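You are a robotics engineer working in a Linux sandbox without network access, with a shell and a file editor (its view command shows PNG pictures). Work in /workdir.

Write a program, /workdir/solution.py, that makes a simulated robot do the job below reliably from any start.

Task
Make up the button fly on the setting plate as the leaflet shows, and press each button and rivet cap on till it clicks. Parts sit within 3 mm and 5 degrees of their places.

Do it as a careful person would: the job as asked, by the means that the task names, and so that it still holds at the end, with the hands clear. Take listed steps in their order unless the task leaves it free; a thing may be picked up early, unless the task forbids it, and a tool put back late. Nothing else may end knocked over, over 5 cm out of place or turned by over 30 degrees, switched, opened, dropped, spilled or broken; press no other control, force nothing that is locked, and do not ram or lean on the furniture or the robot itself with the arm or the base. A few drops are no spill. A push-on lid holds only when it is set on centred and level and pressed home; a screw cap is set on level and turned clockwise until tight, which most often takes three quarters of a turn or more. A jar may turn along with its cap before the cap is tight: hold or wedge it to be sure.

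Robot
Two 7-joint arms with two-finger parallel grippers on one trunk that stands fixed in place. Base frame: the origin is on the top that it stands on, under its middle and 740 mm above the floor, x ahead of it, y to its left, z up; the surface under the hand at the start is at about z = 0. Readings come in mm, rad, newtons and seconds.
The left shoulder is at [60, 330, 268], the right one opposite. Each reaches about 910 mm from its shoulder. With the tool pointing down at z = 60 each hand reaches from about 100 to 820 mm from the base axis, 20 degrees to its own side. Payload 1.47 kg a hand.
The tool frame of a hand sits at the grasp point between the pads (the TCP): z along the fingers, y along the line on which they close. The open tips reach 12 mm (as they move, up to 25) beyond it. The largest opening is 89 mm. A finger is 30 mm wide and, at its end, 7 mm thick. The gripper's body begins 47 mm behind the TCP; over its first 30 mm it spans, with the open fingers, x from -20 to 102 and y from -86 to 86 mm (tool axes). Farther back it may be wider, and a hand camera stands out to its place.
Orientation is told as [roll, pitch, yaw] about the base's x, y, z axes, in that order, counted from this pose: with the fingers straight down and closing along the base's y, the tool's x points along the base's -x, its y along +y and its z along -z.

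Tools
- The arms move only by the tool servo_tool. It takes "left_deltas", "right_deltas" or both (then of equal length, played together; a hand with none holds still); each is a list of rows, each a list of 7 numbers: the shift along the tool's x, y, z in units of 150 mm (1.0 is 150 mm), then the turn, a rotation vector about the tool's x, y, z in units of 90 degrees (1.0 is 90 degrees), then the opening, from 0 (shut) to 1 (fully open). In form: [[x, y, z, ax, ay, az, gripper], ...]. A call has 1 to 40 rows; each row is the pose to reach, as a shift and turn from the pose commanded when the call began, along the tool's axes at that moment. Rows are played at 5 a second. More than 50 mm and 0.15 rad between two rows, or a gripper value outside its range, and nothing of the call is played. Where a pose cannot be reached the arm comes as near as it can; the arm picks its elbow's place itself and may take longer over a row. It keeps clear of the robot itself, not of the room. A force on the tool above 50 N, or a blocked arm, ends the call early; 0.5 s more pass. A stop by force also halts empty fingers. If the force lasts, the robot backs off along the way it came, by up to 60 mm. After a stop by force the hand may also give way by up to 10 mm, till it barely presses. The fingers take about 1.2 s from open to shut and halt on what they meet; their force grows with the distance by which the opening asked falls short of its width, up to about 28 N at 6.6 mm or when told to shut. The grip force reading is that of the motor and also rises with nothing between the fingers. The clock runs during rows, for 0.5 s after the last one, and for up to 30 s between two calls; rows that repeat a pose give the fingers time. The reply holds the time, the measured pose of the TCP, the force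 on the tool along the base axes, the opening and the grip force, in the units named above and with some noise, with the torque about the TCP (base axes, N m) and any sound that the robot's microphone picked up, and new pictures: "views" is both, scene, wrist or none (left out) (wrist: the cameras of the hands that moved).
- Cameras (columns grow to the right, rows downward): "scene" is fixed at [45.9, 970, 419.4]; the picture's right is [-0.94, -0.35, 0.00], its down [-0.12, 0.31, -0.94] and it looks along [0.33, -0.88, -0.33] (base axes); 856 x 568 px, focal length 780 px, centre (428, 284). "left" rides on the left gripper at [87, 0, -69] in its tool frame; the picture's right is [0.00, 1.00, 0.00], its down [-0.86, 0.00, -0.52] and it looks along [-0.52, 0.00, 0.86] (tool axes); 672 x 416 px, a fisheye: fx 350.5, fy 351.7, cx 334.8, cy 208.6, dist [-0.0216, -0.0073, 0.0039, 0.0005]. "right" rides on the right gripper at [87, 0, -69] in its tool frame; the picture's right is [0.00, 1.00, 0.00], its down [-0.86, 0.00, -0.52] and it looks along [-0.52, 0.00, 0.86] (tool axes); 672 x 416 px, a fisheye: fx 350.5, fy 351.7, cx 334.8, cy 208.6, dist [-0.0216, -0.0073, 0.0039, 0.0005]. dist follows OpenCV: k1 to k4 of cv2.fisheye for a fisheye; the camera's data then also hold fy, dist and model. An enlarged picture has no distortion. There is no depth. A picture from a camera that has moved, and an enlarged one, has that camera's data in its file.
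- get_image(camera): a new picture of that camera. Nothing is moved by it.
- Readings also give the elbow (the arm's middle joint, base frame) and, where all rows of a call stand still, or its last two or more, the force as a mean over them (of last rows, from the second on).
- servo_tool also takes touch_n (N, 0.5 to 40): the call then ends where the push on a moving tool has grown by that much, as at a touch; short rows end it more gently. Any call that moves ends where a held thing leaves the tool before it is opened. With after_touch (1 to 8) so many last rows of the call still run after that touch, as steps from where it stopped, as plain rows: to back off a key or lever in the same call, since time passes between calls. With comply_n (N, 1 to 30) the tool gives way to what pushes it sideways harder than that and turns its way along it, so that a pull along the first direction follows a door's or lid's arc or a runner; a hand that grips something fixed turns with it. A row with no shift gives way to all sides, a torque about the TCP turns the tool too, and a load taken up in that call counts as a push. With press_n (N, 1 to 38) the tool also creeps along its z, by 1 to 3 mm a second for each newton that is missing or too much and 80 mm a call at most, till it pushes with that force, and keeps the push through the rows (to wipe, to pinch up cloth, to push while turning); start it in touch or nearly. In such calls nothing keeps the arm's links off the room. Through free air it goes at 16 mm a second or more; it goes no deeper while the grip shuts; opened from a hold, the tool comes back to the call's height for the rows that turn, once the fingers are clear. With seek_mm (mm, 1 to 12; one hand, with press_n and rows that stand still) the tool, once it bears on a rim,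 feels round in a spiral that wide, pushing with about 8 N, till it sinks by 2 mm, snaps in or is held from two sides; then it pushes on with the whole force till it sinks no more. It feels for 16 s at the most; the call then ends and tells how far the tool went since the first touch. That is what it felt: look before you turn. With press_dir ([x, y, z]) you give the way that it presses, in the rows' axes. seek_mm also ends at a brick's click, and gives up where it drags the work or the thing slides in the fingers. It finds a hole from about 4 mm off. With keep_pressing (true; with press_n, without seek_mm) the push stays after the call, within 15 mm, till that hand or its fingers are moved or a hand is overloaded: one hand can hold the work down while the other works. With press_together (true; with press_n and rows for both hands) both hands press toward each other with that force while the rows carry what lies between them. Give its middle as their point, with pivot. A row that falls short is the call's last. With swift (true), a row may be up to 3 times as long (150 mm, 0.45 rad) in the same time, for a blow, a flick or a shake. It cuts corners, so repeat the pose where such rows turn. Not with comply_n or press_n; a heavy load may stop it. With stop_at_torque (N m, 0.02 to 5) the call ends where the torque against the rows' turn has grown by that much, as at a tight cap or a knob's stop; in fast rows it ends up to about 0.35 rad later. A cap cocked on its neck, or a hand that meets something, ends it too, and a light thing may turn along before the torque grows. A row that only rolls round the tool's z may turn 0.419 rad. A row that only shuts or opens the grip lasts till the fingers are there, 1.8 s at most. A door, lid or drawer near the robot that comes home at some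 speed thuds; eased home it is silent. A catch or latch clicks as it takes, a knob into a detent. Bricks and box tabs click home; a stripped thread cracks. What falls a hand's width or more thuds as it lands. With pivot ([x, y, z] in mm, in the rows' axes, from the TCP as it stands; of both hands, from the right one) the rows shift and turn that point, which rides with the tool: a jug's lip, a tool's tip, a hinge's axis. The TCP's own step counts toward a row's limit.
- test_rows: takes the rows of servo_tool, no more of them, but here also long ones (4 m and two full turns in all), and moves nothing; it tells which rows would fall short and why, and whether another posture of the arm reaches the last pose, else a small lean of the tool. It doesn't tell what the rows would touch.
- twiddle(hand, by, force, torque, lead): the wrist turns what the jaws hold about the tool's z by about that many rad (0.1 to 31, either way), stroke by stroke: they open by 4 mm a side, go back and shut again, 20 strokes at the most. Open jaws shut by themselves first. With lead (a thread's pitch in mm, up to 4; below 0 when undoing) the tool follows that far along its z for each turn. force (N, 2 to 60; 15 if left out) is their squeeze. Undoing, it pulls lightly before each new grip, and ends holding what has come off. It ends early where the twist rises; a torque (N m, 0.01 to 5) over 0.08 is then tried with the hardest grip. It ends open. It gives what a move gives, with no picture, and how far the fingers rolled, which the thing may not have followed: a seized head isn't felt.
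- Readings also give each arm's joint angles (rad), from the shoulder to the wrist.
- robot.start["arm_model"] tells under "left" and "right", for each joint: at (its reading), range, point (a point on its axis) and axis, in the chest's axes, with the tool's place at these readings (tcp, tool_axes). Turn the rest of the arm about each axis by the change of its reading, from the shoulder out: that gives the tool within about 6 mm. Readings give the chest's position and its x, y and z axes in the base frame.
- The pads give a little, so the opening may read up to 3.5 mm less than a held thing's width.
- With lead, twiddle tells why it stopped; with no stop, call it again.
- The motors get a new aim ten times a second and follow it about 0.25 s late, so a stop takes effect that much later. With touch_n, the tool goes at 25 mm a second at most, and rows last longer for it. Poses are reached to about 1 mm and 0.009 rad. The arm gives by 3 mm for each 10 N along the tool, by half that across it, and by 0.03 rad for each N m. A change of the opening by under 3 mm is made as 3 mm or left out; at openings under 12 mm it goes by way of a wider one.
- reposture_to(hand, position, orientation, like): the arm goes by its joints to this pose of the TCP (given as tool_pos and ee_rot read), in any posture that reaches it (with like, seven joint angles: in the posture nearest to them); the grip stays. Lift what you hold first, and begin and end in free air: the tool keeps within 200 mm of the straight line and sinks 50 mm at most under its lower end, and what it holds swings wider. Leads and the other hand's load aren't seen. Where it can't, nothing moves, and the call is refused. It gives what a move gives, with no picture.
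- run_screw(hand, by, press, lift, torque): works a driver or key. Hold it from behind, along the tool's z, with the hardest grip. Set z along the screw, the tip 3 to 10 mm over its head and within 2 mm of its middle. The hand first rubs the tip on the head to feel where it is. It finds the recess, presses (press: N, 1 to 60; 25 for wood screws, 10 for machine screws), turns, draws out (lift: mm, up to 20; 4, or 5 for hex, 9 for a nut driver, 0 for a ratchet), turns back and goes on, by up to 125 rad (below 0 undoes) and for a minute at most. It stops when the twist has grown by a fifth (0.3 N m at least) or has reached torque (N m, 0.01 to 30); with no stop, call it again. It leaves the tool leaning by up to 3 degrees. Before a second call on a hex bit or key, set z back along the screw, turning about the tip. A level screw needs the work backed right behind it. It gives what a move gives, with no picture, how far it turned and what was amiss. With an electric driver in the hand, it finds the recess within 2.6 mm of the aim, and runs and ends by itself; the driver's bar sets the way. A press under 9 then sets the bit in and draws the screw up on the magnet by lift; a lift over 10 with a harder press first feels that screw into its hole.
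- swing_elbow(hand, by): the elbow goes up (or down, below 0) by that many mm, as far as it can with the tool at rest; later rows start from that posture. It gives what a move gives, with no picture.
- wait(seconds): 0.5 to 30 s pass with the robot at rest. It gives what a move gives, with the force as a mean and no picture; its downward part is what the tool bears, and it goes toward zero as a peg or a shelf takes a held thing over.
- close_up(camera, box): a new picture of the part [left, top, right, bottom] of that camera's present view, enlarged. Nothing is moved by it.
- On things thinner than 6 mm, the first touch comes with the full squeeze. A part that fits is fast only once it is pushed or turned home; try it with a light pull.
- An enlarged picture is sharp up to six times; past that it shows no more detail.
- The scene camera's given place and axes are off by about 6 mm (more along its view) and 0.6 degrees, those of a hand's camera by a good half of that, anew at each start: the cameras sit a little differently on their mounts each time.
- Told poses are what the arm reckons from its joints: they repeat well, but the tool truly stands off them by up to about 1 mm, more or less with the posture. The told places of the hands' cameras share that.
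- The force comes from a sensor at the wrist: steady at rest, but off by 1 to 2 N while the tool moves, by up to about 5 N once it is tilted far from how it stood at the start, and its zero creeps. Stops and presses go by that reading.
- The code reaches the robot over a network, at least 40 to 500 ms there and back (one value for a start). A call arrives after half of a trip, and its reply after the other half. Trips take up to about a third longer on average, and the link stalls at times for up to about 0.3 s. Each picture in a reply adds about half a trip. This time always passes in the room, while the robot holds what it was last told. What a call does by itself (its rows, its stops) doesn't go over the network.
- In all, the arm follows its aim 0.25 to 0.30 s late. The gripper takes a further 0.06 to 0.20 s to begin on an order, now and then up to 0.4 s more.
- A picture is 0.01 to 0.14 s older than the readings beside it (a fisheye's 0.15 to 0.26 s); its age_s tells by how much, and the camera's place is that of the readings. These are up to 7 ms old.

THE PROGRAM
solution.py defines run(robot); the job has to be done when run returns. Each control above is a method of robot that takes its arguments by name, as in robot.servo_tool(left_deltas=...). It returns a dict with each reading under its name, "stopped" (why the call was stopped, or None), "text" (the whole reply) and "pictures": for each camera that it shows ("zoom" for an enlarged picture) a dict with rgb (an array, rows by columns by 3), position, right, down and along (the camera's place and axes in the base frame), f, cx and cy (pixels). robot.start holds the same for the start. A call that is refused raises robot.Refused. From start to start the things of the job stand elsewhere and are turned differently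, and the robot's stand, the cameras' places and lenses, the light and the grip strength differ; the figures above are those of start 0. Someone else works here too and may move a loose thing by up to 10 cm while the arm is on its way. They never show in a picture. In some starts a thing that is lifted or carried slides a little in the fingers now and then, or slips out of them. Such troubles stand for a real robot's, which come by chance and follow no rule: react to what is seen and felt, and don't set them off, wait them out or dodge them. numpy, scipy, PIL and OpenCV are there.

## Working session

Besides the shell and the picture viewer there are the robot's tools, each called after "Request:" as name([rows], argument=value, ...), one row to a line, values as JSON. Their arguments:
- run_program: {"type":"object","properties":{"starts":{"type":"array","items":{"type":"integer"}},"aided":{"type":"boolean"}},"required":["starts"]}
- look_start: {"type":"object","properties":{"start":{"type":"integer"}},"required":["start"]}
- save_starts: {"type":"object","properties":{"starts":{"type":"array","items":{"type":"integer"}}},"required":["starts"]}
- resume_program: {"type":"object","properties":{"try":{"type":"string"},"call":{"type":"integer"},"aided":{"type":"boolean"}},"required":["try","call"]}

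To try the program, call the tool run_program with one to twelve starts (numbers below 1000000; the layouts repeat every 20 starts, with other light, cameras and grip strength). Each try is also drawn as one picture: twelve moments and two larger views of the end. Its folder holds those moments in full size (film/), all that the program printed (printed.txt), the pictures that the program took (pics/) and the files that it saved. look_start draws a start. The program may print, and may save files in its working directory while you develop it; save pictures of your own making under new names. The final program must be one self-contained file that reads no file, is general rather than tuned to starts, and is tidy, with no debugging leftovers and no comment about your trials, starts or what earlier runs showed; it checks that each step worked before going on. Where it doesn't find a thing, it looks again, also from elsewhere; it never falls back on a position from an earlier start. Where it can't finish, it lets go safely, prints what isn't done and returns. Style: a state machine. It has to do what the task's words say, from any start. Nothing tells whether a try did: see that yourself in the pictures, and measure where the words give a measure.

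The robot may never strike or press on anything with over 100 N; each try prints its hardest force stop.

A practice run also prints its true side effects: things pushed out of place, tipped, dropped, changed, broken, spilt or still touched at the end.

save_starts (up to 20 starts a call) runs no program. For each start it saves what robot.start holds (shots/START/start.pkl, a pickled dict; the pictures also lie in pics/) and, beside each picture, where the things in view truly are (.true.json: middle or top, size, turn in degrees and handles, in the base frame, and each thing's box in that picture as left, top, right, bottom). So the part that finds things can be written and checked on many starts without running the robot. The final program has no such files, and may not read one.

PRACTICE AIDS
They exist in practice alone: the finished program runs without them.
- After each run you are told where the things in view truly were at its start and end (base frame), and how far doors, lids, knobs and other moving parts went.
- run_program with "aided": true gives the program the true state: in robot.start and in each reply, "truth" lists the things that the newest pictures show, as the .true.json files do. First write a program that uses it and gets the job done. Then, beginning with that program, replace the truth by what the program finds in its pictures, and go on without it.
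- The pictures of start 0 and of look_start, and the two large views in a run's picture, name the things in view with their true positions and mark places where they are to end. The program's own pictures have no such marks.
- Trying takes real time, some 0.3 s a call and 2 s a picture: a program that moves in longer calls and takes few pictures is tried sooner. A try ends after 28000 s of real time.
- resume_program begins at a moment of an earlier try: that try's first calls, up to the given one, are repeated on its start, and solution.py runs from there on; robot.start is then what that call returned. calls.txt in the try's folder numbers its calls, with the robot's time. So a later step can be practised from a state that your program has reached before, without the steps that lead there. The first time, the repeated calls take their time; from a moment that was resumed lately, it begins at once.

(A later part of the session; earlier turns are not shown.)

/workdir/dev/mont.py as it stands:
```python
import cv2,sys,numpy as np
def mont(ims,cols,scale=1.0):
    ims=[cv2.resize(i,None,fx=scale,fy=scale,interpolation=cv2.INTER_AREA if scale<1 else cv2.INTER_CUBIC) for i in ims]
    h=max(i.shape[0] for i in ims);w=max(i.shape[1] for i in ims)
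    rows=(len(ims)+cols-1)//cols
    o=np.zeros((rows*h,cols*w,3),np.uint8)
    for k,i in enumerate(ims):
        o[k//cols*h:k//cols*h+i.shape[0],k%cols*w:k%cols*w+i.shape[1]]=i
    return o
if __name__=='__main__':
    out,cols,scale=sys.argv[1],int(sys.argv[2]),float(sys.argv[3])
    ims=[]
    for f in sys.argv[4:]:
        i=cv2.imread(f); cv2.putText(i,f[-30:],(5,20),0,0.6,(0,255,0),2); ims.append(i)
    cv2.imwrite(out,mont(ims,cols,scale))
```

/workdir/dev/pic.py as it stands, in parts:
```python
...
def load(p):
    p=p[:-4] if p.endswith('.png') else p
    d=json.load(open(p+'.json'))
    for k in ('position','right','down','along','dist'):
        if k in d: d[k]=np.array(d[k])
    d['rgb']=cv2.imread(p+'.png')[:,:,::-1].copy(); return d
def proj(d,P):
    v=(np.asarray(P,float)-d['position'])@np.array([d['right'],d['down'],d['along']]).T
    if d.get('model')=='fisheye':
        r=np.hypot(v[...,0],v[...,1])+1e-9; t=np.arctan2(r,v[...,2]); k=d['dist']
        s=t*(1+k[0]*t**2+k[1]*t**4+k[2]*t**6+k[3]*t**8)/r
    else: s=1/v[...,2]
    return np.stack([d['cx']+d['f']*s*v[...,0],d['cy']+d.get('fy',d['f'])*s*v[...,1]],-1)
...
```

```bash
cd /workdir && ls runs/005_start2/film runs/002_start0/pics runs/003_start2/pics | tr '\n' ' '; python - <<'E'
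import cv2
i=cv2.imread('runs/005_start2/film.png'); print(i.shape)
E
python dev/mont.py dev/m1.png 2 1 shots/2/pics/000_scene.png shots/5/pics/000_scene.png shots/6/pics/000_scene.png shots/8/pics/000_scene.png
```

```text
runs/002_start0/pics: 000_left.json 000_left.png 000_right.json 000_right.png 000_scene.json 000_scene.png 001_zoom.json 001_zoom.png 002_zoom.json 002_zoom.png 003_zoom.json 003_zoom.png 004_zoom.json 004_zoom.png 005_zoom.json 005_zoom.png 006_zoom.json 006_zoom.png 007_left.json 007_left.png 008_left.json 008_left.png 009_zoom.json 009_zoom.png 010_left.json 010_left.png 012_zoom.json 012_zoom.png 013_right.json 013_right.png 014_right.json 014_right.png 015_zoom.json 015_zoom.png 016_right.json 016_right.png 018_zoom.json 018_zoom.png 019_right.json 019_right.png 020_zoom.json 020_zoom.png 021_right.json 021_right.png 022_zoom.json 022_zoom.png 023_right.json 023_right.png 025_zoom.json 025_zoom.png 026_right.json 026_right.png 027_right.json 027_right.png 029_right.json 029_right.png  runs/003_start2/pics: 000_left.json 000_left.png 000_right.json 000_right.png 000_scene.json 000_scene.png  runs/005_start2/film: 00_0s.png 01_21s.png 02_45s.png 03_65s.png 04_98s.png 05_130s.png 06_166s.png 07_198s.png 08_245s.png 09_289s.png 10_362s.png 11_403s.png (1000, 1280, 3)
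```

View /workdir/runs/005_start2/film.png

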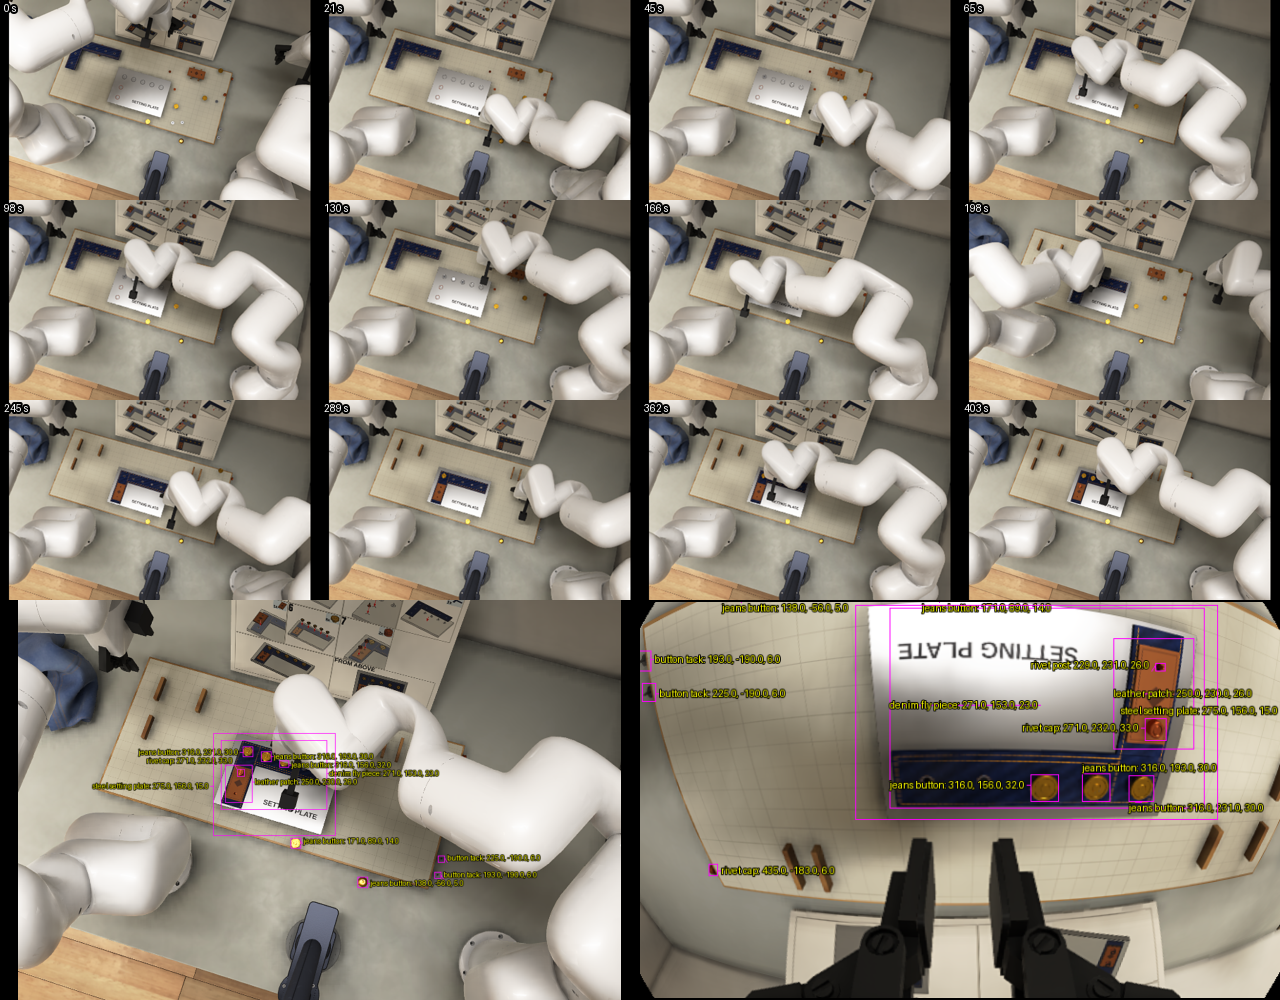

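View /workdir/dev/m1.png

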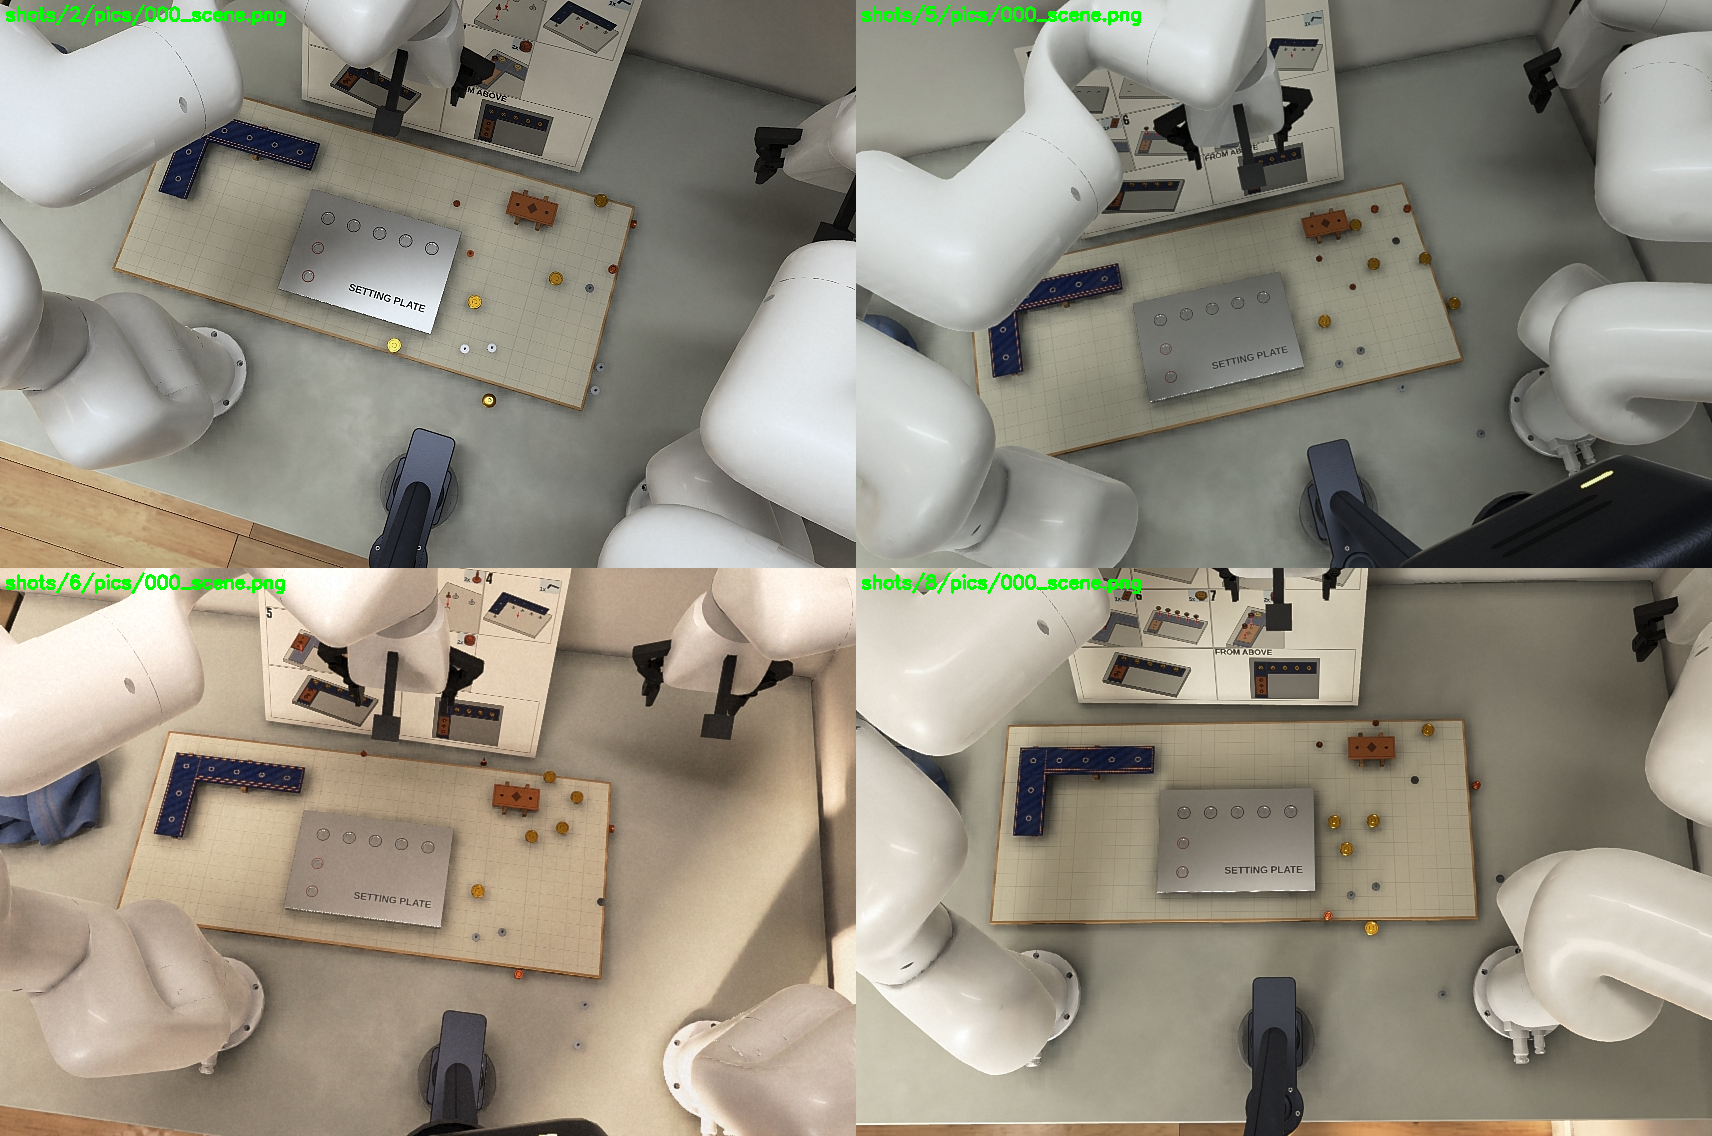

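```bash
mkdir -p /workdir/dev/src && cd /workdir && cat > dev/sph.py <<'E'
import pickle,sys,cv2,numpy as np
sys.path.insert(0,'dev'); from pic import proj; from mont import mont
def spheres(P,A,tcp):
    S,E,W,F=P[1],P[3],P[4],P[6]; U=P[2]
    z=(tcp-F)/np.linalg.norm(tcp-F); up=(U-S)/np.linalg.norm(U-S); fa=A[4]*np.sign(A[4]@(W-E))
    return [(S+62*A[1],52),(S-45*A[1],52),(S+90*up+60*A[1],45),(S+180*up,52),(E,52),(E-75*A[3],52),(W-250*fa-60*A[3],45),(W-180*fa,48),(W-120*fa,46),(W-60*fa-50*A[5],36),(W-50*A[5],42),(W+10*A[5],44),(F-105*z,44),(F-50*z,42),(F,42),(F+45*z,42)]
ims=[]
for s in map(int,sys.argv[1:]):
    st=pickle.load(open(f'shots/{s}/start.pkl','rb')); d=st['pictures']['scene']; im=d['rgb'][:,:,::-1].copy()
    for side in ('left','right'):
        m=st['arm_model'][side]; c=np.array(st['chest position'])
        for p,r in spheres(np.array(m['point'])+c,np.array(m['axis']),np.array(m['tcp'])+c):
            v=p-d['position']
            if v@d['along']<100: continue
            a=np.cross(v,[0,.1,1]);a/=np.linalg.norm(a);b=np.cross(v,a);b/=np.linalg.norm(b);t=np.linspace(0,6.28,40)[:,None]
            cv2.polylines(im,[proj(d,p+r*(np.cos(t)*a+np.sin(t)*b)).astype(np.int32)],True,(0,0,255),1)
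    print(s,d['position'])
    ims.append(im)
cv2.imwrite('dev/m1.png',mont(ims,3,0.72))
E
python dev/sph.py 0 1 3 4 5 7 9 10 11 12 13 14
```

```text
0 [ 45.9 970.  419.4]
1 [-103.3   60.9  994.3]
3 [ -99.2  -52.5 1024.6]
4 [ -2.5 891.1 327.8]
5 [-111.6   95.7 1077.5]
7 [-108.3 -363.2  916.8]
9 [ 18.8 690.5 747.8]
10 [ 43.1 847.3 466.5]
11 [ 62.9 757.9 630. ]
12 [  59.2  123.6 1036.5]
13 [-72.5 267.3 982. ]
14 [ 18.5 750.1 729.1]
```

View /workdir/dev/m1.png

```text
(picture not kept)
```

```bash
cd /workdir && python - <<'E'
s=open('dev/sph.py').read()
a=s.index('    return [(S+62'); b=s.index('ims=[]')
s=s[:a]+'''    o=A*(1 if S[1]>0 else -1)
    return [(S-20*o[1],58),(S+70*o[1],50),(S+90*up+60*o[1],48),(S+180*up,52),(E,54),(E+75*o[3],54),(W-250*fa+60*o[3],45),(W-180*fa,50),(W-120*fa+20*o[5],46),(W-60*fa+60*o[5],38),(W+55*o[5],44),(W,44),(F-105*z,46),(F-50*z,42),(F,42),(F+45*z,42)]
'''+s[b:]
open('dev/sph.py','w').write(s)
E
python dev/sph.py 0 3 5 7 9 11 12 13 15 16 17 18
```

```text
0 [ 45.9 970.  419.4]
3 [ -99.2  -52.5 1024.6]
5 [-111.6   95.7 1077.5]
7 [-108.3 -363.2  916.8]
9 [ 18.8 690.5 747.8]
11 [ 62.9 757.9 630. ]
12 [  59.2  123.6 1036.5]
13 [-72.5 267.3 982. ]
15 [ -25.6 -341.8  865.5]
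16 [ 14.6 697.3 698.5]
17 [ -97.8 -364.3  825.5]
18 [127.4 720.8 705. ]
```

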